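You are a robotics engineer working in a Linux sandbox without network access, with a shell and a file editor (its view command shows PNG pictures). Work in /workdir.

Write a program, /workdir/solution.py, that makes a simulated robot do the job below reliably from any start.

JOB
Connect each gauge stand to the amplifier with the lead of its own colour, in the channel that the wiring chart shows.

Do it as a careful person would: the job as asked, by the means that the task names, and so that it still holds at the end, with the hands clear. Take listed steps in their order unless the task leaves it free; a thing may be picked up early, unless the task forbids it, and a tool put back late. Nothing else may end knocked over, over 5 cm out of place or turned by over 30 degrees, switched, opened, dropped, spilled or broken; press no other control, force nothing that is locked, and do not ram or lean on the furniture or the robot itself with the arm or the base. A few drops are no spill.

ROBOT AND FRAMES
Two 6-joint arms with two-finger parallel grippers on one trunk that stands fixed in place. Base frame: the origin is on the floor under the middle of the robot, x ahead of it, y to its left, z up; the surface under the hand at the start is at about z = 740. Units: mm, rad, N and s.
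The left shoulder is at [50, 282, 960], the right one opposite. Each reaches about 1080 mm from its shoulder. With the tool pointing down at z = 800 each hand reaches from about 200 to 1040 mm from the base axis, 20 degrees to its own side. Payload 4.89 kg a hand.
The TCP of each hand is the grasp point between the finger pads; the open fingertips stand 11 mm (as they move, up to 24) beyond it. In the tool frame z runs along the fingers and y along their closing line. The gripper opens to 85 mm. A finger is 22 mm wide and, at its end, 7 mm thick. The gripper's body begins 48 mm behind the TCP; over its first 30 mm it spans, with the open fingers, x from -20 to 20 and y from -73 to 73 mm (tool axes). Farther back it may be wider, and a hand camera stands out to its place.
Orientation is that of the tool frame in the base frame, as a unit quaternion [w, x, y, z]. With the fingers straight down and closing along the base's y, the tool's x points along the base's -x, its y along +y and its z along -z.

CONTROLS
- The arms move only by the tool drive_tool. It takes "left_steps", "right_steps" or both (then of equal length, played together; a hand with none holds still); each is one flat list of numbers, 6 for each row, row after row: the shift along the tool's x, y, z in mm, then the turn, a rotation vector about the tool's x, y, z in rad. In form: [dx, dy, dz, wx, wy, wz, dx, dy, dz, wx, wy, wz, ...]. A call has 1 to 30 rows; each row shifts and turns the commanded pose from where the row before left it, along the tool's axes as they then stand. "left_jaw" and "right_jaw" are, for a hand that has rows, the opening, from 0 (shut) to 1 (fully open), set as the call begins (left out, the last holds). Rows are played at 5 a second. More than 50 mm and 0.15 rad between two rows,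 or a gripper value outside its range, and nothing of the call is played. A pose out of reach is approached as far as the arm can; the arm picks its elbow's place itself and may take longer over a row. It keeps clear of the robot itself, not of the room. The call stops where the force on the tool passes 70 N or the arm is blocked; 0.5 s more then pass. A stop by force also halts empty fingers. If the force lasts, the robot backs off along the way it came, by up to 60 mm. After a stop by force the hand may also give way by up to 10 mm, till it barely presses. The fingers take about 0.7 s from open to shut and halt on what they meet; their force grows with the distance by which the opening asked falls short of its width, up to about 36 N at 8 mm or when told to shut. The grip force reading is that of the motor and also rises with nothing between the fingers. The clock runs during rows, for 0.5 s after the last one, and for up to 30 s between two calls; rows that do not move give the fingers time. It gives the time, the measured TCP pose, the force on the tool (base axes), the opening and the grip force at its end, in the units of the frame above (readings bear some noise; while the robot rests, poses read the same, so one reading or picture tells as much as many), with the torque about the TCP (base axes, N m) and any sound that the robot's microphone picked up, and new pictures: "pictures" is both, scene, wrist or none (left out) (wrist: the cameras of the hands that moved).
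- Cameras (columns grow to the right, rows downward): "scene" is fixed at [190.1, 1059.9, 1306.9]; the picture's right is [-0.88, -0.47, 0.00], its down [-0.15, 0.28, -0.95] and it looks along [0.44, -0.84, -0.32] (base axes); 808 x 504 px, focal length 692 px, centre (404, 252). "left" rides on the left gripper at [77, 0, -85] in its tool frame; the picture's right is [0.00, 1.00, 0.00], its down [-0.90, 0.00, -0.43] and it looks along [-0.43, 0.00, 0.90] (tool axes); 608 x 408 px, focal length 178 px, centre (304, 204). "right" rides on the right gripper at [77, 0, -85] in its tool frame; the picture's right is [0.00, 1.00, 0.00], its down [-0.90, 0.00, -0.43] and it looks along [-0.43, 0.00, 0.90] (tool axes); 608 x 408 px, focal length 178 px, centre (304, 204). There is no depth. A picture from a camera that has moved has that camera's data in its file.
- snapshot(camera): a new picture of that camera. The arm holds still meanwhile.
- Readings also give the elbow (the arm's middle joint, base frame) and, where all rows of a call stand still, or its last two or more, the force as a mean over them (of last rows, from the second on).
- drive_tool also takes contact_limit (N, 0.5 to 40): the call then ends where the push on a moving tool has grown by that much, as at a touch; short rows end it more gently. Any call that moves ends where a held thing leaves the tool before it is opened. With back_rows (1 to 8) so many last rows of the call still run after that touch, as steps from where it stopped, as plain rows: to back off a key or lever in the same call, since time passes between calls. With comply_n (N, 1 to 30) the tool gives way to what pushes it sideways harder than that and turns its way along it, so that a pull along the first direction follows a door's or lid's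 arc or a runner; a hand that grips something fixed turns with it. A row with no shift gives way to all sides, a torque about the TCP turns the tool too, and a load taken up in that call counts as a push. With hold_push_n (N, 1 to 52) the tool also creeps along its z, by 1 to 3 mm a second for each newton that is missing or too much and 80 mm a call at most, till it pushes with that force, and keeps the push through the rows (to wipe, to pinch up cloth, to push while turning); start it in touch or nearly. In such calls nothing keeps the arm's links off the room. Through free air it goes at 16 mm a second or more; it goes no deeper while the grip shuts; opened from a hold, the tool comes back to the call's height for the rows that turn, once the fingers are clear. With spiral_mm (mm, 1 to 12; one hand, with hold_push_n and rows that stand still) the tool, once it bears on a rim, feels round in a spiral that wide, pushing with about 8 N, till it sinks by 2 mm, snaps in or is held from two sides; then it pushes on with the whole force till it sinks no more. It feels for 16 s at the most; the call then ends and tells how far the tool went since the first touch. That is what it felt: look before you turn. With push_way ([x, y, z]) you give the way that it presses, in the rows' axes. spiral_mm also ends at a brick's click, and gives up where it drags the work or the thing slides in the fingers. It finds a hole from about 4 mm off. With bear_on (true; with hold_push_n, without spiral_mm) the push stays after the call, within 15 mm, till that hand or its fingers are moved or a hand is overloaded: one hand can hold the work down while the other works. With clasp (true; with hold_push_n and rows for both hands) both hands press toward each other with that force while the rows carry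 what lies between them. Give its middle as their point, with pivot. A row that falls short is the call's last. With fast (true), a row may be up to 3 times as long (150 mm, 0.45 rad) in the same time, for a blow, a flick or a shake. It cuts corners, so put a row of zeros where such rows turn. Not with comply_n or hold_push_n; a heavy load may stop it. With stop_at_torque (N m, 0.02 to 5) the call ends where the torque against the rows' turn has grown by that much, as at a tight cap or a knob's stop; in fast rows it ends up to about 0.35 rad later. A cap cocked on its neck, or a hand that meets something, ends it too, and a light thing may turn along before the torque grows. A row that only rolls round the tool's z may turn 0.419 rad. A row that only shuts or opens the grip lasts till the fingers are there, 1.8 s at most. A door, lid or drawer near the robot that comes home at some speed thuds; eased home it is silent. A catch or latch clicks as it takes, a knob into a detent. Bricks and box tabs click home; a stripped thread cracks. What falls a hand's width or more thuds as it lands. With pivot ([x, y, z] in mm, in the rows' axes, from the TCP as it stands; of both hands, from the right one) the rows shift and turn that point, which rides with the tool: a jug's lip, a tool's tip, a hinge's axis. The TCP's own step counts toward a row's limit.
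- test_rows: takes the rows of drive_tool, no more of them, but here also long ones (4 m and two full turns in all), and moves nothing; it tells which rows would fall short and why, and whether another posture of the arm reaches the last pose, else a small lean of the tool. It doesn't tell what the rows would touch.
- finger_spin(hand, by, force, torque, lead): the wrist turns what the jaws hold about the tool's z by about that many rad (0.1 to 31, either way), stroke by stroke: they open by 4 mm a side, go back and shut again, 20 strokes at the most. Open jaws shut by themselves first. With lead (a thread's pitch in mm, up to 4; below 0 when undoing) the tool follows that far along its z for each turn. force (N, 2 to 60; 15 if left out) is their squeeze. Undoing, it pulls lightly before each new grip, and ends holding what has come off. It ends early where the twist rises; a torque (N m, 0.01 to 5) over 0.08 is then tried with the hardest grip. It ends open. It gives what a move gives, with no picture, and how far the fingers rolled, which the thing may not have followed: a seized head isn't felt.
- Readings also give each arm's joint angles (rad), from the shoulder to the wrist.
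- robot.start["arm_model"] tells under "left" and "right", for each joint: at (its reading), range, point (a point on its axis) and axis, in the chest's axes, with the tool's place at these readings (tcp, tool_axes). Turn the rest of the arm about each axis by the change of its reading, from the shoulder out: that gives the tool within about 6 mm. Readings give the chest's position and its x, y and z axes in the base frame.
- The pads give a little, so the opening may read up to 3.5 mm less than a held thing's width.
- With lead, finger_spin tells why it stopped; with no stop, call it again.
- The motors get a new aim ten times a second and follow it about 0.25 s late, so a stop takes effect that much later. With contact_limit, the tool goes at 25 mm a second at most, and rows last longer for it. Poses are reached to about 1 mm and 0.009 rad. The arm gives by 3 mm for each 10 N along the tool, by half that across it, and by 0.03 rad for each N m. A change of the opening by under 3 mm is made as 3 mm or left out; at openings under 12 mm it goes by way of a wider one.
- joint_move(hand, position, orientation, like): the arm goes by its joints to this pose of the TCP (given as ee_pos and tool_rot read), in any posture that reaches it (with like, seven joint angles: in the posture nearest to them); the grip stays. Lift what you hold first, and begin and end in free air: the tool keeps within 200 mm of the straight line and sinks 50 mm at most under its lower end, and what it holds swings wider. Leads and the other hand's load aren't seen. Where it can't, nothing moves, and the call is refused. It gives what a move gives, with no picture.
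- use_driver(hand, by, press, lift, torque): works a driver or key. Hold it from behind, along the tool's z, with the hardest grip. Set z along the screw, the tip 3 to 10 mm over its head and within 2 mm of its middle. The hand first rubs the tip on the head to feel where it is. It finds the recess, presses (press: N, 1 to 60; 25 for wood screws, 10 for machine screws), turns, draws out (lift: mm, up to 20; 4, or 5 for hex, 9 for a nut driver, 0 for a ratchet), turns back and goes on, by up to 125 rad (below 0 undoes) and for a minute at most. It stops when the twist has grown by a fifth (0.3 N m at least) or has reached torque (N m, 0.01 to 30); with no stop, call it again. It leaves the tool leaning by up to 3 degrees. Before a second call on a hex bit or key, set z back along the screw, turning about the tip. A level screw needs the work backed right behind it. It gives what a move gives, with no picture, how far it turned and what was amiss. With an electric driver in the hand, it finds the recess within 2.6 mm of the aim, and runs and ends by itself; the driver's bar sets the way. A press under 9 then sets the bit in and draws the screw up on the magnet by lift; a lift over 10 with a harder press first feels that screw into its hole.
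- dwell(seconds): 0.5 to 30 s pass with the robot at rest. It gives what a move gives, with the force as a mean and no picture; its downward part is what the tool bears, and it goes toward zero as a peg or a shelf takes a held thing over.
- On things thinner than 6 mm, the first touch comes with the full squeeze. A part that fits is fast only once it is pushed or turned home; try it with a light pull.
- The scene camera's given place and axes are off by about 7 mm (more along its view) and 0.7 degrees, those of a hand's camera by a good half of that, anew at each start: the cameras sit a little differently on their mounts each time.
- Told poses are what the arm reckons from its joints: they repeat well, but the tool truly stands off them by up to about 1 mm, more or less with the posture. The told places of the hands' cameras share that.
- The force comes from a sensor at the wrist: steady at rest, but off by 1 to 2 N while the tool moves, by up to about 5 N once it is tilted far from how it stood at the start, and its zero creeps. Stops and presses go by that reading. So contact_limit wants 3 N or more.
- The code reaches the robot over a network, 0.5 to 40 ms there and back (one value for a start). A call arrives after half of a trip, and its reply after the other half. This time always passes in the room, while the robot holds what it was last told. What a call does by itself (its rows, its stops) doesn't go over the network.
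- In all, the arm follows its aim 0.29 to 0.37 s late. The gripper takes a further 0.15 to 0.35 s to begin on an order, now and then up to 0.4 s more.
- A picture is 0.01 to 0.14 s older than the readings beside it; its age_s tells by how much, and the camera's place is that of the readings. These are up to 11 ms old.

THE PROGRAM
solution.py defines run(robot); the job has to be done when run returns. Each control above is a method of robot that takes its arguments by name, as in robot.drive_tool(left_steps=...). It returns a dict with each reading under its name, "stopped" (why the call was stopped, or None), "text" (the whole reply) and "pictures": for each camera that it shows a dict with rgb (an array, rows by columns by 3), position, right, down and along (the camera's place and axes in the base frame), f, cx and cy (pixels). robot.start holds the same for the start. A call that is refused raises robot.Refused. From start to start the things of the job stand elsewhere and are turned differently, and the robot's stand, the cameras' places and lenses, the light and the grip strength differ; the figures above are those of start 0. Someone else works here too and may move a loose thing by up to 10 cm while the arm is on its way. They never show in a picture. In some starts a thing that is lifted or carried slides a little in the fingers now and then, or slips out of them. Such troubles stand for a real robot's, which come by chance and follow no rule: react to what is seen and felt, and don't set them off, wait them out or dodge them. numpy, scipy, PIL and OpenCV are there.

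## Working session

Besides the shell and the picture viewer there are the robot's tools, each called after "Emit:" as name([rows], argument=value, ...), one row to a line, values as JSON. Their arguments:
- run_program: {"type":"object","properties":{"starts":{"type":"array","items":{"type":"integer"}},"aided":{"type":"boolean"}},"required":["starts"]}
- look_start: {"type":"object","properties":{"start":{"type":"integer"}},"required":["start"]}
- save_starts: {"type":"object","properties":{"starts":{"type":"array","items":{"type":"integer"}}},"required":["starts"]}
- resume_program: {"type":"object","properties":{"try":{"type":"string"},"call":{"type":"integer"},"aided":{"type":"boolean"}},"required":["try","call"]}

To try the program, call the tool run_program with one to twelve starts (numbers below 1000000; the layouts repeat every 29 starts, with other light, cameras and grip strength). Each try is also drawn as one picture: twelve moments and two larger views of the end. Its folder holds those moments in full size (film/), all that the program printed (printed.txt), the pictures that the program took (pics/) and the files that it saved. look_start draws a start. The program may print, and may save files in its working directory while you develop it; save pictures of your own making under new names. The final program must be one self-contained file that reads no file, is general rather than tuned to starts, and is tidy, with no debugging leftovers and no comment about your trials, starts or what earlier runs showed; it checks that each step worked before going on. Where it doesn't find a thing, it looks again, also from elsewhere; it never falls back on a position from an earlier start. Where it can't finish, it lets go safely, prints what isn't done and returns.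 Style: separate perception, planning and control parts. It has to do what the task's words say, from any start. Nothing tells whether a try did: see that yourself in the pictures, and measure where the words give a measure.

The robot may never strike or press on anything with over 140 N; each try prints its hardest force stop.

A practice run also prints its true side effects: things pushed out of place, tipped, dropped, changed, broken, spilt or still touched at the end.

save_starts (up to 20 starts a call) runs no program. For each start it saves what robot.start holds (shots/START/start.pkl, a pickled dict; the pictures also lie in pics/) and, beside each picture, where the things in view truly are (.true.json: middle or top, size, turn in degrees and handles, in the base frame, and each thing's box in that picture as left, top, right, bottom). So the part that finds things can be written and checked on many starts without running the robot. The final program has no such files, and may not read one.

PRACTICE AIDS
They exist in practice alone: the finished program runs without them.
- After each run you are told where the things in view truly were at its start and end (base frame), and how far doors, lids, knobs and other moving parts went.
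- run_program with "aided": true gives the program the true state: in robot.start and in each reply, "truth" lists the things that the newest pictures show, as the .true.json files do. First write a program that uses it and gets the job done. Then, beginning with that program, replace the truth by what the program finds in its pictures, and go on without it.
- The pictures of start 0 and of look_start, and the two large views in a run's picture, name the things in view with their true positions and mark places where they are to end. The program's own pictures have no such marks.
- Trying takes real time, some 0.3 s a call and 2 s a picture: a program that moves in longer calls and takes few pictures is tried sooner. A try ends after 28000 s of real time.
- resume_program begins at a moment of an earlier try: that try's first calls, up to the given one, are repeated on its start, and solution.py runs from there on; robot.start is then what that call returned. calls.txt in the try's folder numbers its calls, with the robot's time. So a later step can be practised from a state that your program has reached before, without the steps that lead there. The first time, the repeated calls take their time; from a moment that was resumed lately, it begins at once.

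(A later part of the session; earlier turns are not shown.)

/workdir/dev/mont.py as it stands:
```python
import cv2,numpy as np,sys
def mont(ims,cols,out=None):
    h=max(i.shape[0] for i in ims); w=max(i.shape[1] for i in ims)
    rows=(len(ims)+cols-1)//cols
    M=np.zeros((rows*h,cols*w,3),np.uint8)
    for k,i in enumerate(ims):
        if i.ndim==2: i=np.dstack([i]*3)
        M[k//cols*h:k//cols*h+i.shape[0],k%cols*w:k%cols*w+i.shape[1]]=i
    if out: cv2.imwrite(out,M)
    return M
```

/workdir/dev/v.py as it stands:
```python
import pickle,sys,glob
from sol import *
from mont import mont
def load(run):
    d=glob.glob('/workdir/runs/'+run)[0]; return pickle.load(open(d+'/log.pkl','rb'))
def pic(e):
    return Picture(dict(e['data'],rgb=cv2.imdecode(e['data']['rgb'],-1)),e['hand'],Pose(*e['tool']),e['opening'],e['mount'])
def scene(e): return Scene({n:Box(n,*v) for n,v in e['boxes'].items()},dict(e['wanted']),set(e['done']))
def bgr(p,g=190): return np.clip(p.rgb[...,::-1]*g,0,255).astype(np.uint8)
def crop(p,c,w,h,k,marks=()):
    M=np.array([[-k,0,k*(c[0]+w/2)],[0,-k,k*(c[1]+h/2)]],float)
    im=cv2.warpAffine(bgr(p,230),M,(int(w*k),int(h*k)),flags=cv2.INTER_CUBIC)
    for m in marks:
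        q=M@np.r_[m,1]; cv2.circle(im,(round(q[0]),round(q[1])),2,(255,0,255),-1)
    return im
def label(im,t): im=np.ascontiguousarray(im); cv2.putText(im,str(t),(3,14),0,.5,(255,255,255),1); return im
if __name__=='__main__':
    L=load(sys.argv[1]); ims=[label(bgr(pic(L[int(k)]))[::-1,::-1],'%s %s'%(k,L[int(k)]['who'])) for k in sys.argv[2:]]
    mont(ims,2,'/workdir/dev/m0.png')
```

```bash
cd /workdir; awk '/#410 /,/#530 /' runs/018_start149/notes.txt | cut -c1-200; cat dev/tv.py
```

```text
   #410 t792.1 rt1496 press_home/park/go R[500.7, -451.2, 1000.5] F[-1.2, -0.6, 0.1] w84.8 e1.5/0.003  
   #411 t796.0 rt1499 press_home/hold_down/go R[932.2, -54.8, 897.2] F[-0.3, 0.4, 1.3] w0.0 e3.4/0.010  
   #412 t797.0 rt1500 press_home/hold_down/go R[929.9, -52.6, 898.3] F[-1.1, 1.1, 1.5] w0.0 e0.4/0.005  
   #413 t798.7 rt1501 press_home/hold_down R[930.0, -53.0, 848.6] F[-0.3, 0.6, 1.2] w0.0 e0.9/0.005  
   #414 t800.5 rt1504 press_home/hold_down R[929.7, -52.9, 837.8] F[-0.4, 1.1, 2.2] w0.0 e0.5/0.005  stopped in row 7 (right hand): the force on the tool changed by as much as was asked; the commanded
   #415 t802.8 rt1508 press_home/hold_down R[929.6, -53.2, 837.7] F[-7.9, 0.3, 32.7] w0.0 e0.9/0.012  
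   #416 t807.7 rt1516 press_home/go L[811.0, -20.1, 851.0] F[-0.1, 0.2, 0.3] w25.6 e3.8/0.009  
   #417 t808.7 rt1518 press_home/go L[811.5, -20.6, 854.6] F[0.1, 0.5, 0.1] w25.6 e0.8/0.007  
   #418 t812.0 rt1524 press_home L[810.8, -20.4, 800.1] F[-0.1, 0.7, 0.5] w25.6 e0.4/0.007  
   #419 t813.2 rt1528 press_home L[810.7, -20.7, 799.8] F[-0.1, 0.3, 0.5] w9.6 e0.1/0.006  
      d6.9
   #420 t814.4 rt1532 press_home/push L[813.8, -20.3, 799.6] F[-0.6, -0.2, 0.1] w9.6 e0.6/0.006  
      d10.0
   #421 t815.5 rt1536 press_home/push L[815.7, -20.3, 799.6] F[-0.4, 0.0, -0.5] w9.6 e0.6/0.006  
      d11.9
   #422 t816.7 rt1540 press_home/push L[818.4, -20.5, 799.7] F[-0.4, 0.2, -0.4] w9.6 e0.4/0.006  
      d14.6
   #423 t818.0 rt1543 press_home/push L[821.5, -20.8, 799.6] F[-0.2, 0.3, -0.1] w9.6 e0.5/0.006  
      d17.7
   #424 t819.2 rt1546 press_home/push L[823.4, -20.7, 799.7] F[-2.1, 0.2, -0.1] w9.6 e0.3/0.007  
      d19.6
   #425 t820.2 rt1548 press_home/push L[823.7, -20.8, 799.8] F[-6.5, 0.8, 0.4] w9.6 e1.9/0.008  
      d19.9
   #426 t821.3 rt1550 press_home/push L[823.4, -20.2, 799.6] F[-1.3, -0.8, -0.5] w9.6 e0.4/0.006  
   #427 t822.5 rt1554 press_home L[823.2, -20.2, 799.4] F[-3.3, -0.4, -0.3] w7.6 e0.5/0.007  
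      d19.4
      d19.4
   #428 t823.7 rt1559 press_home/push L[823.3, -20.3, 799.4] F[-11.7, 1.7, 0.6] w7.6 e3.6/0.009  
      d19.4
   #429 t825.0 rt1563 press_home/push L[823.5, -20.6, 799.4] F[-22.4, 2.2, 1.5] w7.6 e6.9/0.017  
      d19.5
   #430 t826.2 rt1569 press_home/push L[827.6, -20.4, 799.3] F[-20.8, 2.2, 0.7] w7.6 e6.3/0.020  
      d23.5
   #431 t827.4 rt1575 press_home/push L[830.8, -20.3, 799.4] F[-21.3, 2.4, 0.8] w7.6 e6.3/0.018  
      d26.8
   #432 t828.5 rt1579 press_home/push L[831.3, -20.2, 799.3] F[-22.4, 1.2, 0.6] w7.6 e7.4/0.019  
      d27.2
   #433 t829.5 rt1583 press_home/push L[831.6, -20.4, 799.2] F[-27.6, 1.8, 1.6] w7.6 e8.7/0.023  
      d27.5
   #434 t830.5 rt1587 press_home/push L[832.0, -20.4, 799.3] F[-31.5, 2.4, 0.9] w7.6 e9.9/0.027  
      d27.8
   #435 t831.6 rt1591 press_home/push L[832.7, -20.4, 799.1] F[-32.5, 1.6, 0.9] w7.6 e10.9/0.027  
      d28.5
   #436 t832.6 rt1596 press_home/push L[833.7, -20.0, 799.2] F[-34.5, 1.9, 0.7] w7.6 e11.3/0.031  
      d29.4
   #437 t833.7 rt1600 press_home/push L[835.5, -19.6, 799.3] F[-33.3, 2.5, -1.3] w7.6 e11.1/0.033  
      d31.2
   #438 t834.7 rt1602 press_home/push L[835.6, -19.6, 799.2] F[-36.5, 1.1, 0.4] w7.6 e12.5/0.033  
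      d31.3
   #439 t835.7 rt1604 press_home/push L[835.6, -19.6, 799.2] F[-41.1, 2.2, 1.2] w7.6 e14.0/0.035  
      d31.3
   #440 t836.8 rt1609 press_home/push L[837.8, -18.9, 799.2] F[-40.0, 2.9, -0.4] w7.6 e13.3/0.037  
      d33.4
   #441 t837.8 rt1613 press_home/push L[836.8, -17.6, 799.4] F[-1.5, -5.0, -4.2] w7.6 e3.2/0.012  
   #442 t839.9 rt1619 press_home/release L[836.8, -17.6, 799.0] F[0.0, -0.1, -0.3] w26.0 e3.5/0.011  
   #443 t841.5 rt1622 press_home/release L[837.0, -15.6, 856.5] F[0.1, 0.0, -0.3] w26.0 e0.4/0.003  
   #444 t843.4 rt1624 press_home R[930.7, -51.7, 888.7] F[-0.4, 0.5, 1.1] w0.0 e9.3/0.012  
   #445 t844.4 rt1625 press_home R[929.9, -52.4, 898.2] F[-0.2, 1.3, 1.0] w0.0 e0.2/0.006  
   #446 t849.1 rt1629 press_home/park/go L[502.5, 450.7, 999.8] F[0.8, 0.4, -0.3] w85.2 e2.6/0.007  
   #447 t850.2 rt1630 press_home/park/go L[499.8, 450.4, 1000.7] F[0.9, 0.8, -0.4] w85.2 e0.8/0.006  
   #448 t854.0 rt1632 press_home/park/go R[500.9, -451.2, 1000.9] F[-0.2, -0.2, 1.1] w84.8 e1.7/0.006  
   #449 t855.1 rt1633 press_home/park/go R[500.5, -450.4, 999.9] F[-0.7, -0.3, 0.4] w84.8 e0.6/0.003  
TROUBLE the red plug did not snap home
   #450 t857.5 rt1635 survey/look_from/go L[639.2, 201.0, 990.4] F[-0.4, -0.6, -0.7] w85.2 e1.3/0.006 R[640.2, -200.7, 989.3] F[1.2, 0.9, 0.5] w84.8 e1.0/0.005  
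   #451 pic74 left survey/look_from
   #452 pic75 right survey/look_from
   #453 t860.7 rt1639 survey/look_from/go L[780.3, 217.8, 883.3] F[-0.8, -0.6, -0.8] w85.2 e2.1/0.003 R[780.8, -305.9, 882.0] F[1.1, 1.8, 1.0] w84.8 e1.8/0.006  
   #454 t861.7 rt1640 survey/look_from/go L[781.2, 215.5, 883.1] F[-0.4, -0.9, -0.8] w85.2 e1.0/0.004 R[780.6, -304.4, 882.9] F[2.2, 1.2, 0.6] w84.8 e0.5/0.007  
   #455 pic76 left survey/look_from
   #456 pic77 right survey/look_from
   #457 t864.0 rt1643 survey/look_from/go L[787.0, 184.2, 953.6] F[-0.2, 0.0, -0.2] w85.2 e1.1/0.006 R[785.9, -272.7, 952.4] F[-0.4, -0.5, -0.6] w84.8 e1.2/0.006  
   #458 pic78 left survey/look_from
   #459 pic79 right survey/look_from
   #460 t866.4 rt1645 survey/look_from/go L[809.7, 96.6, 967.3] F[1.0, 0.5, 0.2] w85.2 e0.9/0.004 R[808.7, -184.9, 966.1] F[-1.1, 0.5, 0.8] w84.8 e1.2/0.001  
   #461 pic80 left survey/look_from
   #462 pic81 right survey/look_from
   #463 t869.1 rt1648 survey/look_from/go L[797.0, 127.0, 908.8] F[1.1, -0.5, -1.1] w85.2 e0.7/0.010 R[796.7, -215.6, 908.4] F[1.1, 1.1, 1.5] w84.8 e0.6/0.010  
   #464 pic82 left survey/look_from
   #465 pic83 right survey/look_from
calibrate [0.1s] ({'a': 0, 'r': 2, 'y': 0, 'g': 0, 'b': 0}, [[-2.0, 3.0, 4.3], [-0.2, 0.3, 3.6]])
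survey [2.5s] {'a': [884.9, -46.9, -0.9], 'r': [924.7, 261.6, 1.7], 'y': [920.5, -242.5, -6.1], 'g': [872.7, -363.6, -11.8], 'b': [884.8, 99.6, 25.3]}
   #466 t872.8 rt1653 look_over_bench/look_from/go L[812.6, 152.4, 985.5] F[1.5, 0.5, 0.0] w85.2 e0.8/0.007 R[812.2, -246.1, 985.1] F[-1.9, -1.4, -0.4] w84.8 e1.0/0.005  
   #467 pic84 left look_over_bench/look_from
   #468 pic85 right look_over_bench/look_from
look_over_bench [0.4s] (True, {'a1': np.float64(-6.0), 'y1': np.float64(1.5), 'b1': np.float64(3.5), 'a4': np.float64(-0.5), 'g1': np.float64(1.0), 'a3': np.float64(-2.0), 'a2': np.float64(-2.5)})
press [0.2s] ('left', 20, ([930.0, -52.0, 838.0], [90.0, 35.0, 0.0]))
   #469 t876.5 rt1657 press_home/park/go L[499.1, 448.8, 1001.2] F[1.1, 0.3, -0.2] w85.2 e1.9/0.005 R[499.0, -449.6, 999.8] F[-1.0, -0.2, 0.2] w84.8 e1.1/0.007  
   #470 t877.5 rt1657 press_home/park/go L[499.9, 450.0, 1000.2] F[0.8, 0.5, 0.0] w85.2 e0.2/0.005  
   #471 t881.5 rt1660 press_home/hold_down/go R[928.9, -51.1, 897.9] F[0.2, 0.3, 1.4] w0.0 e1.6/0.007  
   #472 t882.5 rt1661 press_home/hold_down/go R[929.7, -52.5, 897.6] F[0.3, 0.4, 0.7] w0.0 e0.4/0.009  
   #473 t884.1 rt1662 press_home/hold_down R[929.9, -52.9, 848.0] F[-0.6, 1.1, 1.2] w0.0 e0.5/0.009  
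   #474 t885.9 rt1664 press_home/hold_down R[929.6, -53.1, 837.6] F[-0.3, 0.9, 2.5] w0.0 e0.8/0.007  stopped in row 6 (right hand): the force on the tool changed by as much as was asked; the commanded
   #475 t888.2 rt1668 press_home/hold_down R[929.8, -53.2, 837.6] F[-10.3, -1.7, 33.6] w0.0 e0.8/0.019  
   #476 t892.9 rt1676 press_home/go L[811.9, -19.3, 851.7] F[0.0, 0.4, 0.1] w26.4 e3.6/0.005  
   #477 t894.0 rt1678 press_home/go L[810.1, -20.0, 854.5] F[0.2, -0.1, -0.2] w26.4 e1.0/0.007  
   #478 t897.3 rt1685 press_home L[810.8, -20.1, 800.1] F[0.1, 0.0, 0.3] w26.4 e0.7/0.010  
   #479 t898.5 rt1690 press_home L[810.8, -20.2, 800.1] F[0.1, 0.2, -0.1] w8.4 e0.6/0.008  
      d7.0
   #480 t899.8 rt1694 press_home/push L[813.4, -20.6, 800.3] F[0.0, -0.5, 0.2] w8.4 e0.5/0.008  
      d9.6
   #481 t901.0 rt1698 press_home/push L[815.8, -20.9, 800.3] F[-0.2, -0.2, -0.1] w8.4 e0.5/0.008  
      d12.0
   #482 t902.2 rt1702 press_home/push L[818.9, -21.2, 800.4] F[-0.3, -0.1, 0.2] w8.4 e0.6/0.008  
      d15.1
   #483 t903.5 rt1705 press_home/push L[821.4, -21.3, 800.2] F[-0.1, 0.0, 0.0] w8.4 e0.4/0.008  
      d17.6
   #484 t904.7 rt1709 press_home/push L[823.8, -20.7, 800.3] F[0.0, -0.2, -0.2] w8.4 e0.6/0.008  
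      d20.0
   #485 t905.9 rt1711 press_home/push L[826.5, -20.8, 800.7] F[-0.9, -0.4, 0.2] w8.4 e1.0/0.008  
      d22.7
   #486 t907.0 rt1713 press_home/push L[826.8, -21.0, 800.7] F[-5.7, 0.6, 1.0] w8.8 e2.3/0.008  
      d23.0
   #487 t908.0 rt1715 press_home/push L[826.7, -20.9, 800.7] F[-2.9, 0.3, 0.4] w8.4 e0.7/0.008  
   #488 t909.4 rt1719 press_home L[826.2, -20.0, 800.2] F[-3.0, 3.4, 0.5] w3.2 e1.5/0.006  
      d22.5
      d22.5
   #489 t910.5 rt1722 press_home/push L[826.2, -19.8, 800.2] F[-2.5, 0.6, 0.2] w3.2 e1.6/0.002  
      d22.4
   #490 t911.7 rt1726 press_home/push L[826.6, -19.8, 800.4] F[-15.2, 3.1, 1.8] w3.2 e4.7/0.011  
      d22.7
   #491 t912.8 rt1730 press_home/push L[826.7, -19.7, 800.4] F[-17.0, 1.7, 1.2] w3.2 e5.3/0.012  
      d22.7
   #492 t914.0 rt1734 press_home/push L[827.0, -19.5, 800.7] F[-27.5, 2.4, 2.4] w3.2 e8.5/0.022  
      d22.9
   #493 t915.2 rt1738 press_home/push L[827.2, -19.5, 800.9] F[-36.3, 4.1, 1.7] w3.2 e11.8/0.030  
      d22.9
   #494 t916.3 rt1742 press_home/push L[827.5, -19.0, 800.4] F[-34.9, 1.9, 0.6] w3.2 e12.4/0.028  
      d23.3
   #495 t917.5 rt1749 press_home/push L[830.5, -17.9, 800.4] F[-38.8, 3.8, 1.8] w3.2 e12.7/0.034  
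      d26.1
   #496 t918.5 rt1752 press_home/push L[830.6, -17.9, 800.5] F[-41.7, 3.7, 2.4] w3.2 e14.2/0.034  
      d26.2
   #497 t919.6 rt1758 press_home/push L[833.0, -17.0, 800.0] F[-38.5, 1.8, -0.9] w3.2 e13.6/0.034  
      d28.6
   #498 t920.6 rt1762 press_home/push L[833.1, -17.0, 800.1] F[-44.0, 2.6, 0.2] w3.2 e14.9/0.038  
      d28.7
   #499 t921.6 rt1768 press_home/push L[835.5, -16.5, 799.9] F[-41.4, 4.3, -1.0] w3.2 e14.1/0.036  
      d31.1
   #500 t922.7 rt1771 press_home/push L[835.6, -16.4, 799.9] F[-45.9, 1.8, 0.1] w3.2 e15.5/0.040  
      d31.1
   #501 t923.7 rt1776 press_home/push L[837.4, -15.4, 799.8] F[-45.1, 3.4, -0.3] w3.2 e15.1/0.040  
      d32.9
   #502 t924.8 rt1780 press_home/push L[837.4, -15.4, 799.8] F[-48.1, 3.6, 0.6] w3.2 e16.7/0.042  
      d32.9
   #503 t925.8 rt1786 press_home/push L[835.6, -12.9, 801.3] F[-4.7, -3.3, -2.9] w2.8 e2.9/0.006  
   #504 t927.9 rt1791 press_home/release L[837.3, -11.7, 803.9] F[0.0, -0.3, -0.3] w26.0 e0.7/0.008  
   #505 t929.5 rt1794 press_home/release L[837.3, -11.7, 858.7] F[0.1, -0.1, -0.4] w26.0 e0.6/0.008  
   #506 t931.4 rt1796 press_home R[930.4, -50.9, 889.2] F[-0.2, 0.8, 1.6] w0.0 e8.9/0.012  
   #507 t932.4 rt1797 press_home R[930.2, -52.7, 897.2] F[0.3, 0.6, 0.5] w0.0 e0.9/0.004  
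   #508 t937.1 rt1801 press_home/park/go L[497.7, 449.3, 999.4] F[1.2, 0.1, -0.1] w85.2 e2.5/0.006  
   #509 t938.2 rt1802 press_home/park/go L[499.9, 449.7, 1000.4] F[1.0, 0.1, 0.3] w85.2 e0.5/0.004  
   #510 t942.0 rt1805 press_home/park/go R[498.8, -448.3, 1000.9] F[-0.4, 0.0, 0.3] w85.2 e2.3/0.004  
   #511 t943.0 rt1805 press_home/park/go R[500.0, -449.7, 999.9] F[-1.1, -0.3, 0.4] w85.2 e0.3/0.004  
TROUBLE the red plug did not snap home
   #512 t945.5 rt1807 survey/look_from/go L[641.1, 200.4, 989.0] F[-0.5, -0.9, -0.1] w85.2 e1.5/0.013 R[640.2, -200.4, 989.5] F[1.2, 1.4, 0.8] w85.2 e0.7/0.007  
   #513 pic86 left survey/look_from
   #514 pic87 right survey/look_from
   #515 t948.6 rt1811 survey/look_from/go L[779.5, 215.0, 880.8] F[-0.4, -1.1, -0.3] w85.2 e2.2/0.004 R[779.2, -307.8, 882.3] F[1.5, 1.6, 1.0] w85.2 e1.6/0.004  
   #516 t949.7 rt1812 survey/look_from/go L[780.4, 214.1, 882.6] F[-0.7, -1.2, -0.5] w85.2 e0.9/0.004  
   #517 pic88 left survey/look_from
   #518 pic89 right survey/look_from
   #519 t951.9 rt1814 survey/look_from/go L[787.5, 182.4, 952.9] F[-0.1, -0.2, 0.0] w85.2 e1.4/0.006 R[786.5, -276.3, 952.1] F[0.3, -0.3, -0.2] w85.2 e1.2/0.004  
   #520 pic90 left survey/look_from
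   #521 pic91 right survey/look_from
   #522 t954.3 rt1817 survey/look_from/go L[809.5, 94.7, 966.3] F[0.5, 0.5, 0.0] w85.2 e1.2/0.004 R[808.5, -188.5, 966.6] F[-0.1, -0.3, 0.6] w85.2 e0.8/0.006  
   #523 pic92 left survey/look_from
   #524 pic93 right survey/look_from
   #525 t957.0 rt1820 survey/look_from/go L[797.1, 125.5, 908.2] F[1.2, -0.9, -0.9] w85.2 e0.7/0.007 R[796.3, -218.8, 909.0] F[0.9, 2.4, 1.9] w85.2 e1.0/0.004  
   #526 pic94 left survey/look_from
   #527 pic95 right survey/look_from
calibrate [0.1s] ({'a': 0, 'r': 2, 'y': 0, 'g': 0, 'b': 0}, [[-2.0, 3.0, 4.3], [-0.2, 0.3, 3.6]])
survey [2.4s] {'a': [884.9, -46.9, -0.9], 'r': [925.1, 261.7, 2.0], 'y': [920.5, -242.5, -6.1], 'g': [872.7, -363.6, -11.8], 'b': [884.8, 99.6, 25.3]}
   #528 t960.7 rt1824 look_over_bench/look_from/go L[813.5, 152.4, 985.3] F[1.7, 0.0, -0.1] w85.2 e1.1/0.006 R[813.1, -247.6, 985.4] F[-0.7, -1.0, -0.5] w85.2 e0.9/0.007  
   #529 pic96 left look_over_bench/look_from
   #530 pic97 right look_over_bench/look_from
# tv.py RUNNO start:k,k,.. ...  top views at the first bench look at or after picture k (k<0 -> raw picture -k)
from top import *
ims=[];raw=[]
for a in sys.argv[2:]:
    s,ks=a.split(':'); run='%s_start%s'%(sys.argv[1],s); L=load(run); lk=looks(L)
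    for k in map(int,ks.split(',')):
        if k<0: raw.append(label(cv2.resize(bgr(pic(L[-k]))[::-1,::-1],None,fx=.75,fy=.75,interpolation=cv2.INTER_AREA),'%s p%d %s'%(s,-k,L[-k]['who'][-14:])))
        else:
            k=next((x for x in lk if x>=k-1),lk[-1]); ims.append(label(view(L,k,.42,yh=550),'%s p%d'%(s,k)))
def grid(v,n):
    if not v: return []
    h,w=max(i.shape[0] for i in v),max(i.shape[1] for i in v); out=np.zeros((h*-(-len(v)//n),1390,3),np.uint8)
    for j,i in enumerate(v): out[j//n*h:j//n*h+i.shape[0],j%n*w:j%n*w+i.shape[1]]=i
    return [out]
cv2.imwrite('m0.png',np.vstack(grid(ims,3)+grid(raw,3)))
```

```bash
cd /workdir/dev; python3 tv.py 018 149:36,39,84,96,-36,-38,-39,-82,-83,-94; cat top.py | head -60; ls ../runs/018_start149
```

```text
# top.py RUN [first last] : rectified top view at each bench look
from v import *
def top(ps,sc,k=0.62,xr=(540,930),yh=470,z=747):
    yc=sc.boxes[AMPLIFIER].y
    xs=np.arange(xr[1],xr[0],-1/k); ys=np.arange(yc+yh,yc-yh,-1/k)
    g=lattice(xs,ys,[z]).reshape(len(xs),len(ys),3); out=np.zeros(g.shape,np.uint8); best=np.full(g.shape[:2],1e9)
    for p in ps:
        px,d=p.project(g); im=cv2.remap(bgr(p),*px.astype(np.float32).transpose(2,0,1),cv2.INTER_LINEAR)
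        c=np.linalg.norm(g-p.eye,axis=2)+1000*(p.read(p.clear,px)<.5)+5000*(d<10); m=c<best; out[m]=im[m]; best[m]=c[m]
    return out
def looks(L): return [k for k,e in enumerate(L[:-1]) if e['who'].startswith('look_over') and e['hand']=='left' and not L[k-1]['who'].startswith('look_over')]
def view(L,k,kk,yh=640):
    x0=min(v[0] for v in L[k]['boxes'].values()); return top([pic(L[k]),pic(L[k+1])],scene(L[k]),k=kk,xr=(x0-270,x0+50),yh=yh)
if __name__=='__main__':
    if sys.argv[1]=='-n':   # top.py -n N RUNGLOB
        ims=[]
        for d in sorted(glob.glob('/workdir/runs/'+sys.argv[3])):
            L=load(d[14:]); ks=looks(L)
            for n in map(int,sys.argv[2].split(',')):
                if n<len(ks): ims.append(label(view(L,ks[n],.55),'%s %d'%(d[14:],ks[n])))
        mont(ims,2,'/workdir/dev/m0.png'); sys.exit()
    L=load(sys.argv[1]); ks=looks(L)
    if len(sys.argv)>2: ks=[k for k in ks if int(sys.argv[2])<=k<=int(sys.argv[3])]
    mont([label(view(L,k,.55),k) for k in ks[:14]],2,'/workdir/dev/m0.png')
calls.txt
film
film.png
log.pkl
notes.txt
pics
printed.txt
solution.py
```

View /workdir/dev/m0.png

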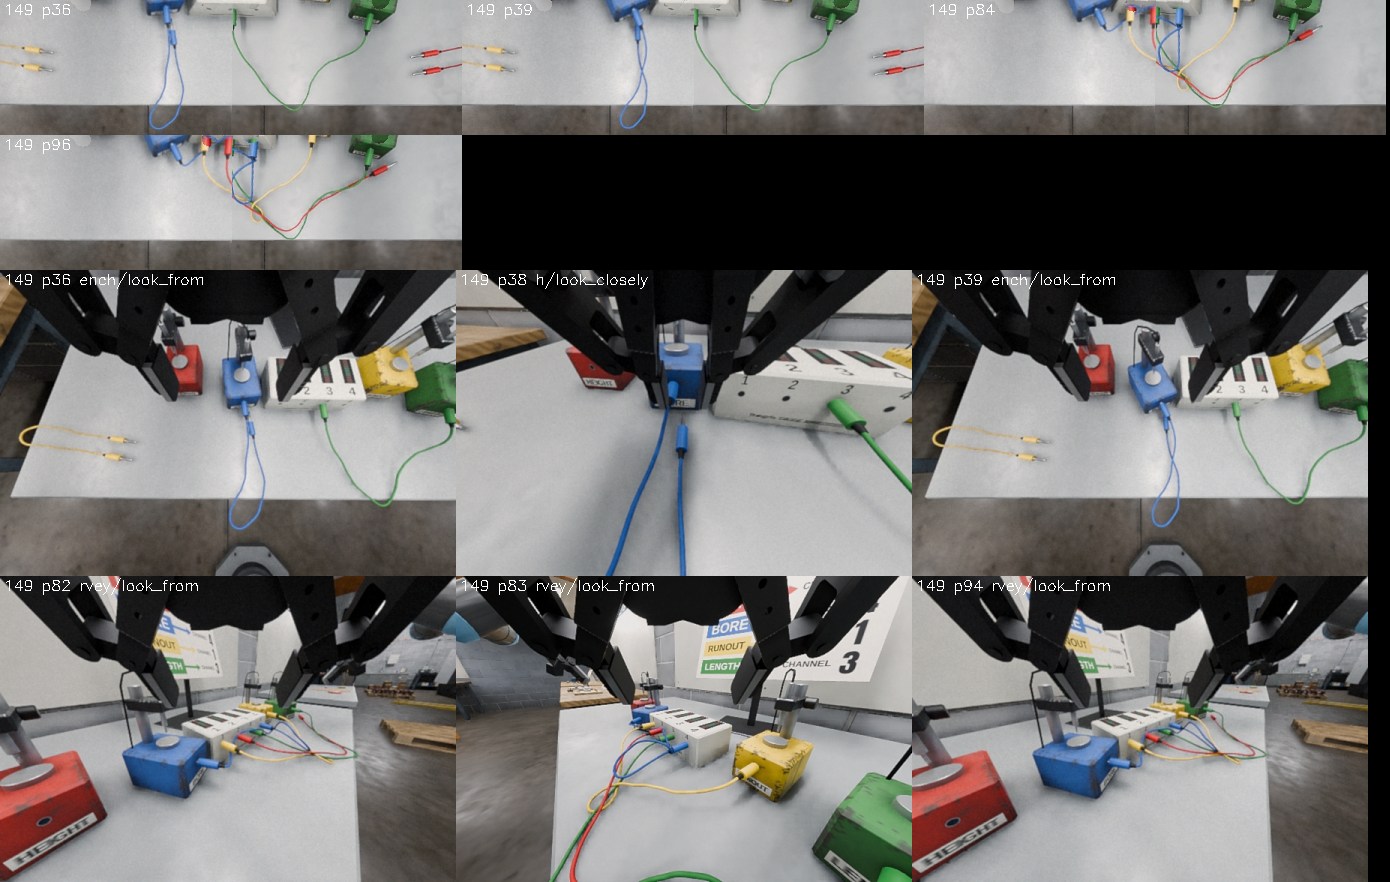

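```bash
cd /workdir; grep -n "survey \[" runs/018_start149/notes.txt | head; grep -n "next_move\|replan" runs/018_start149/notes.txt | head -20 | cut -c1-200; cat runs/018_start149/printed.txt | head -30; cat dev/t7.py; cat dev/v.py | head -50
```

```text
17:survey [3.8s] {'a': [884.7, -48.0, -1.0], 'r': [924.9, 261.6, 2.0], 'y': [920.3, -242.5, -6.3], 'g': [872.7, -363.8, -11.8], 'b': [889.7, 113.2, 6.4]}
293:survey [3.1s] {'a': [884.9, -47.8, -0.9], 'r': [924.8, 261.8, 2.0], 'y': [920.5, -242.4, -6.1], 'g': [872.7, -363.6, -11.8], 'b': [884.8, 99.6, 25.3]}
700:survey [2.5s] {'a': [884.9, -46.9, -0.9], 'r': [924.7, 261.6, 1.7], 'y': [920.5, -242.5, -6.1], 'g': [872.7, -363.6, -11.8], 'b': [884.8, 99.6, 25.3]}
791:survey [2.4s] {'a': [884.9, -46.9, -0.9], 'r': [925.1, 261.7, 2.0], 'y': [920.5, -242.5, -6.1], 'g': [872.7, -363.6, -11.8], 'b': [884.8, 99.6, 25.3]}
60:next_move [0.0s] lim3 g(865,-220,114|0.87)->g1 R t20 s-34 a7 o39 c73   of r(756,-526,101|0.86) r(797,-522,100|0.83) y(763,427,-100|0.72) y(805,424,-99|0.70) g(827,-238,115|0.88) g(865,-220,114|0.87
64:replan [0.0s] g(865,-219,114|1.08)->g1 R t20 s-34 a7 o46 c59
142:next_move [0.0s] lim3 g(822,-241,99|0.88)->a3 R t20 s0 a0 o29 c0   of r(755,-526,101|0.85) r(796,-521,101|0.83) y(763,426,-99|0.73) y(805,424,-99|0.69) g(822,-241,99|0.88) b(813,109,-113|0.73) b(8
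146:replan [0.0s] g(821,-239,98|1.07)->a3 R t20 s0 a0 o29 c0
190:next_move [0.8s] lim3 b(851,92,-114|0.75)->b1 R t28 s165 a0 o35 c161 RELAYb(784,140,-114|0.00)   of r(756,-527,100|0.88) r(797,-522,101|0.83) y(763,426,-100|0.74) y(805,424,-100|0.70) b(813,108,-1
194:replan [0.8s] b(852,94,-114|0.90)->b1 R t28 s165 a0 o35 c161 RELAYb(784,140,-114|0.00)
209:next_move [0.0s] lim3 b(783,133,-129|0.79)->b1 L t20 s0 a0 o29 c0   of r(756,-527,100|0.87) r(797,-523,100|0.86) y(763,425,-99|0.72) y(805,425,-98|0.71) b(783,133,-129|0.79) b(815,114,-115|0.76)
214:replan [0.0s] b(781,132,-129|1.04)->b1 L t20 s0 a0 o29 c0
256:next_move [0.0s] lim3 b(835,90,11|0.82)->a4 L t20 s0 a0 o29 c0   of r(756,-526,101|0.85) r(796,-522,101|0.83) y(763,426,-100|0.77) y(806,425,-100|0.71) b(835,90,11|0.82)
261:replan [0.0s] b(835,91,8|0.99)->a4 L t20 s0 a0 o29 c0
299:next_move [0.0s] lim3 b(846,84,2|0.84)->a4 L t20 s0 a0 o29 c0   of r(756,-526,102|0.85) r(797,-523,101|0.85) y(763,427,-101|0.74) y(805,425,-98|0.69) b(846,84,2|0.84)
304:replan [0.0s] b(851,85,-1|0.82)->a4 L t20 s0 a0 o29 c0
388:next_move [0.0s] lim3 y(763,426,-99|0.75)->a1 L t20 s0 a0 o29 c0   of r(756,-528,101|0.87) r(797,-523,100|0.84) y(763,426,-99|0.75) y(805,425,-98|0.69)
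392:replan [0.0s] y(762,423,-100|0.96)->a1 L t20 s0 a0 o29 c0
479:next_move [1.1s] lim3 y(859,354,43|0.88)->y1 L t20 s0 a0 o29 c120 RELAYy(832,240,43|0.00)   of r(756,-526,102|0.86) r(797,-522,101|0.85) y(859,354,43|0.88)
485:replan [1.3s] y(858,353,44|1.07)->y1 L t20 s0 a0 o29 c120 RELAYy(832,240,44|0.00)
501:next_move [0.0s] lim3 y(833,240,44|0.91)->y1 R t28 s0 a0 o29 c6   of r(756,-527,100|0.88) r(797,-522,101|0.85) y(833,240,44|0.91)
507:replan [0.0s] y(833,240,44|1.06)->y1 R t28 s0 a0 o29 c6
579:next_move [0.0s] lim3 r(756,-527,101|0.86)->a2 R t20 s-15 a0 o35 c22   of r(756,-527,101|0.86) r(797,-523,100|0.86)
584:replan [0.0s] r(755,-523,101|1.05)->a2 R t20 s0 a0 o29 c0
Trying again: a hand did not reach its place.
Trying again: moved: blue.
Trying again: the red plug did not snap home.
Trying again: the red plug did not snap home.
Trying again: no room to take the yellow plug.
Trying again: the yellow plug is not where it was.
Not done: the red lead is not in the red stand.
Not done: the red lead is not in channel 2.
Not done: the yellow lead is not in channel 1.
Not done: the green lead is not in channel 3.
Not done: the blue lead is not in channel 4.
from v import *
import time,truth
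def _pl(p): return '%s(%.0f,%.0f,%.0f|%.2f)'%(p.colour[0],*p.centre[:2],np.degrees(p.yaw),p.score)
def _mv(m): return 'None' if m is None else '%s->%s %s t%.0f s%.0f a%.0f o%d c%.0f%s'%(_pl(m.plug),m.socket[0][0]+str(m.socket[1]+1),m.hand[0].upper(),np.degrees(m.grip.tilt),np.degrees(m.grip.skew),m.grip.along,m.grip.opening,m.cost,(' lean%.0f'%np.degrees(m.lean) if m.lean else '') if m.spot is None else ' RELAY'+_pl(m.spot))
st=truth.start(0); reach={h:Reach(st['arm_model'][h],st['chest position'],st['chest axes']) for h in SIDES}
def setup(L,ks):
    sc=scene(L[ks[0]]); sc.bench=BenchView(sc.boxes,sc.seated())
    for k in ks: sc.bench.add(pic(L[k]))
    sc.loose=[p for c in HUES for p in sc.bench.plugs(c,len(sc.free_sockets(c)),.55)]
    sc.bench.mark_cords(sc.loose); return sc,Planner(sc,reach)
if __name__=='__main__':
  for run in ('010_start0','010_start16'):
    L=load(run)
    for k,e in enumerate(L[:60]):
        if e['who']=='line_up':
            p=pic(e); g=Grip(p.tool.angles[1]); pl=lying_plug('red',0,0,0); h=pl.in_tool(g.pose(pl)).in_base(p.tool)
            print(run,k,max([(np.round(boot_slide(p,replace(h,colour=c),12)[::-1],2).tolist(),c) for c in HUES]))
        if e['who'].startswith('choose') and e['hand']=='left' and run=='010_start16':
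            t=time.time(); sc,pl=setup(L,[k,k+1]); t1=time.time(); m=pl.next_move(3); print(run,k,_mv(m),'%.1f %.1f'%(t1-t,time.time()-t1))
    for i in range(4):
        for h in SIDES:
            sc=scene(L[20]); pl=Planner(sc,reach); o='left' if h=='right' else 'right'; t=time.time()
            r=pl.brace((AMPLIFIER,i),o,h,Grip(rad(20)).pose(sc.entering((AMPLIFIER,i),14))); print(i,h,r and (sc.boxes[AMPLIFIER].local(r.position).round(),np.degrees(r.angles).round()),'%.1f'%(time.time()-t))
import pickle,sys,glob
from sol import *
from mont import mont
def load(run):
    d=glob.glob('/workdir/runs/'+run)[0]; return pickle.load(open(d+'/log.pkl','rb'))
def pic(e):
    return Picture(dict(e['data'],rgb=cv2.imdecode(e['data']['rgb'],-1)),e['hand'],Pose(*e['tool']),e['opening'],e['mount'])
def scene(e): return Scene({n:Box(n,*v) for n,v in e['boxes'].items()},dict(e['wanted']),set(e['done']))
def bgr(p,g=190): return np.clip(p.rgb[...,::-1]*g,0,255).astype(np.uint8)
def crop(p,c,w,h,k,marks=()):
    M=np.array([[-k,0,k*(c[0]+w/2)],[0,-k,k*(c[1]+h/2)]],float)
    im=cv2.warpAffine(bgr(p,230),M,(int(w*k),int(h*k)),flags=cv2.INTER_CUBIC)
    for m in marks:
        q=M@np.r_[m,1]; cv2.circle(im,(round(q[0]),round(q[1])),2,(255,0,255),-1)
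    return im
def label(im,t): im=np.ascontiguousarray(im); cv2.putText(im,str(t),(3,14),0,.5,(255,255,255),1); return im
if __name__=='__main__':
    L=load(sys.argv[1]); ims=[label(bgr(pic(L[int(k)]))[::-1,::-1],'%s %s'%(k,L[int(k)]['who'])) for k in sys.argv[2:]]
    mont(ims,2,'/workdir/dev/m0.png')
```

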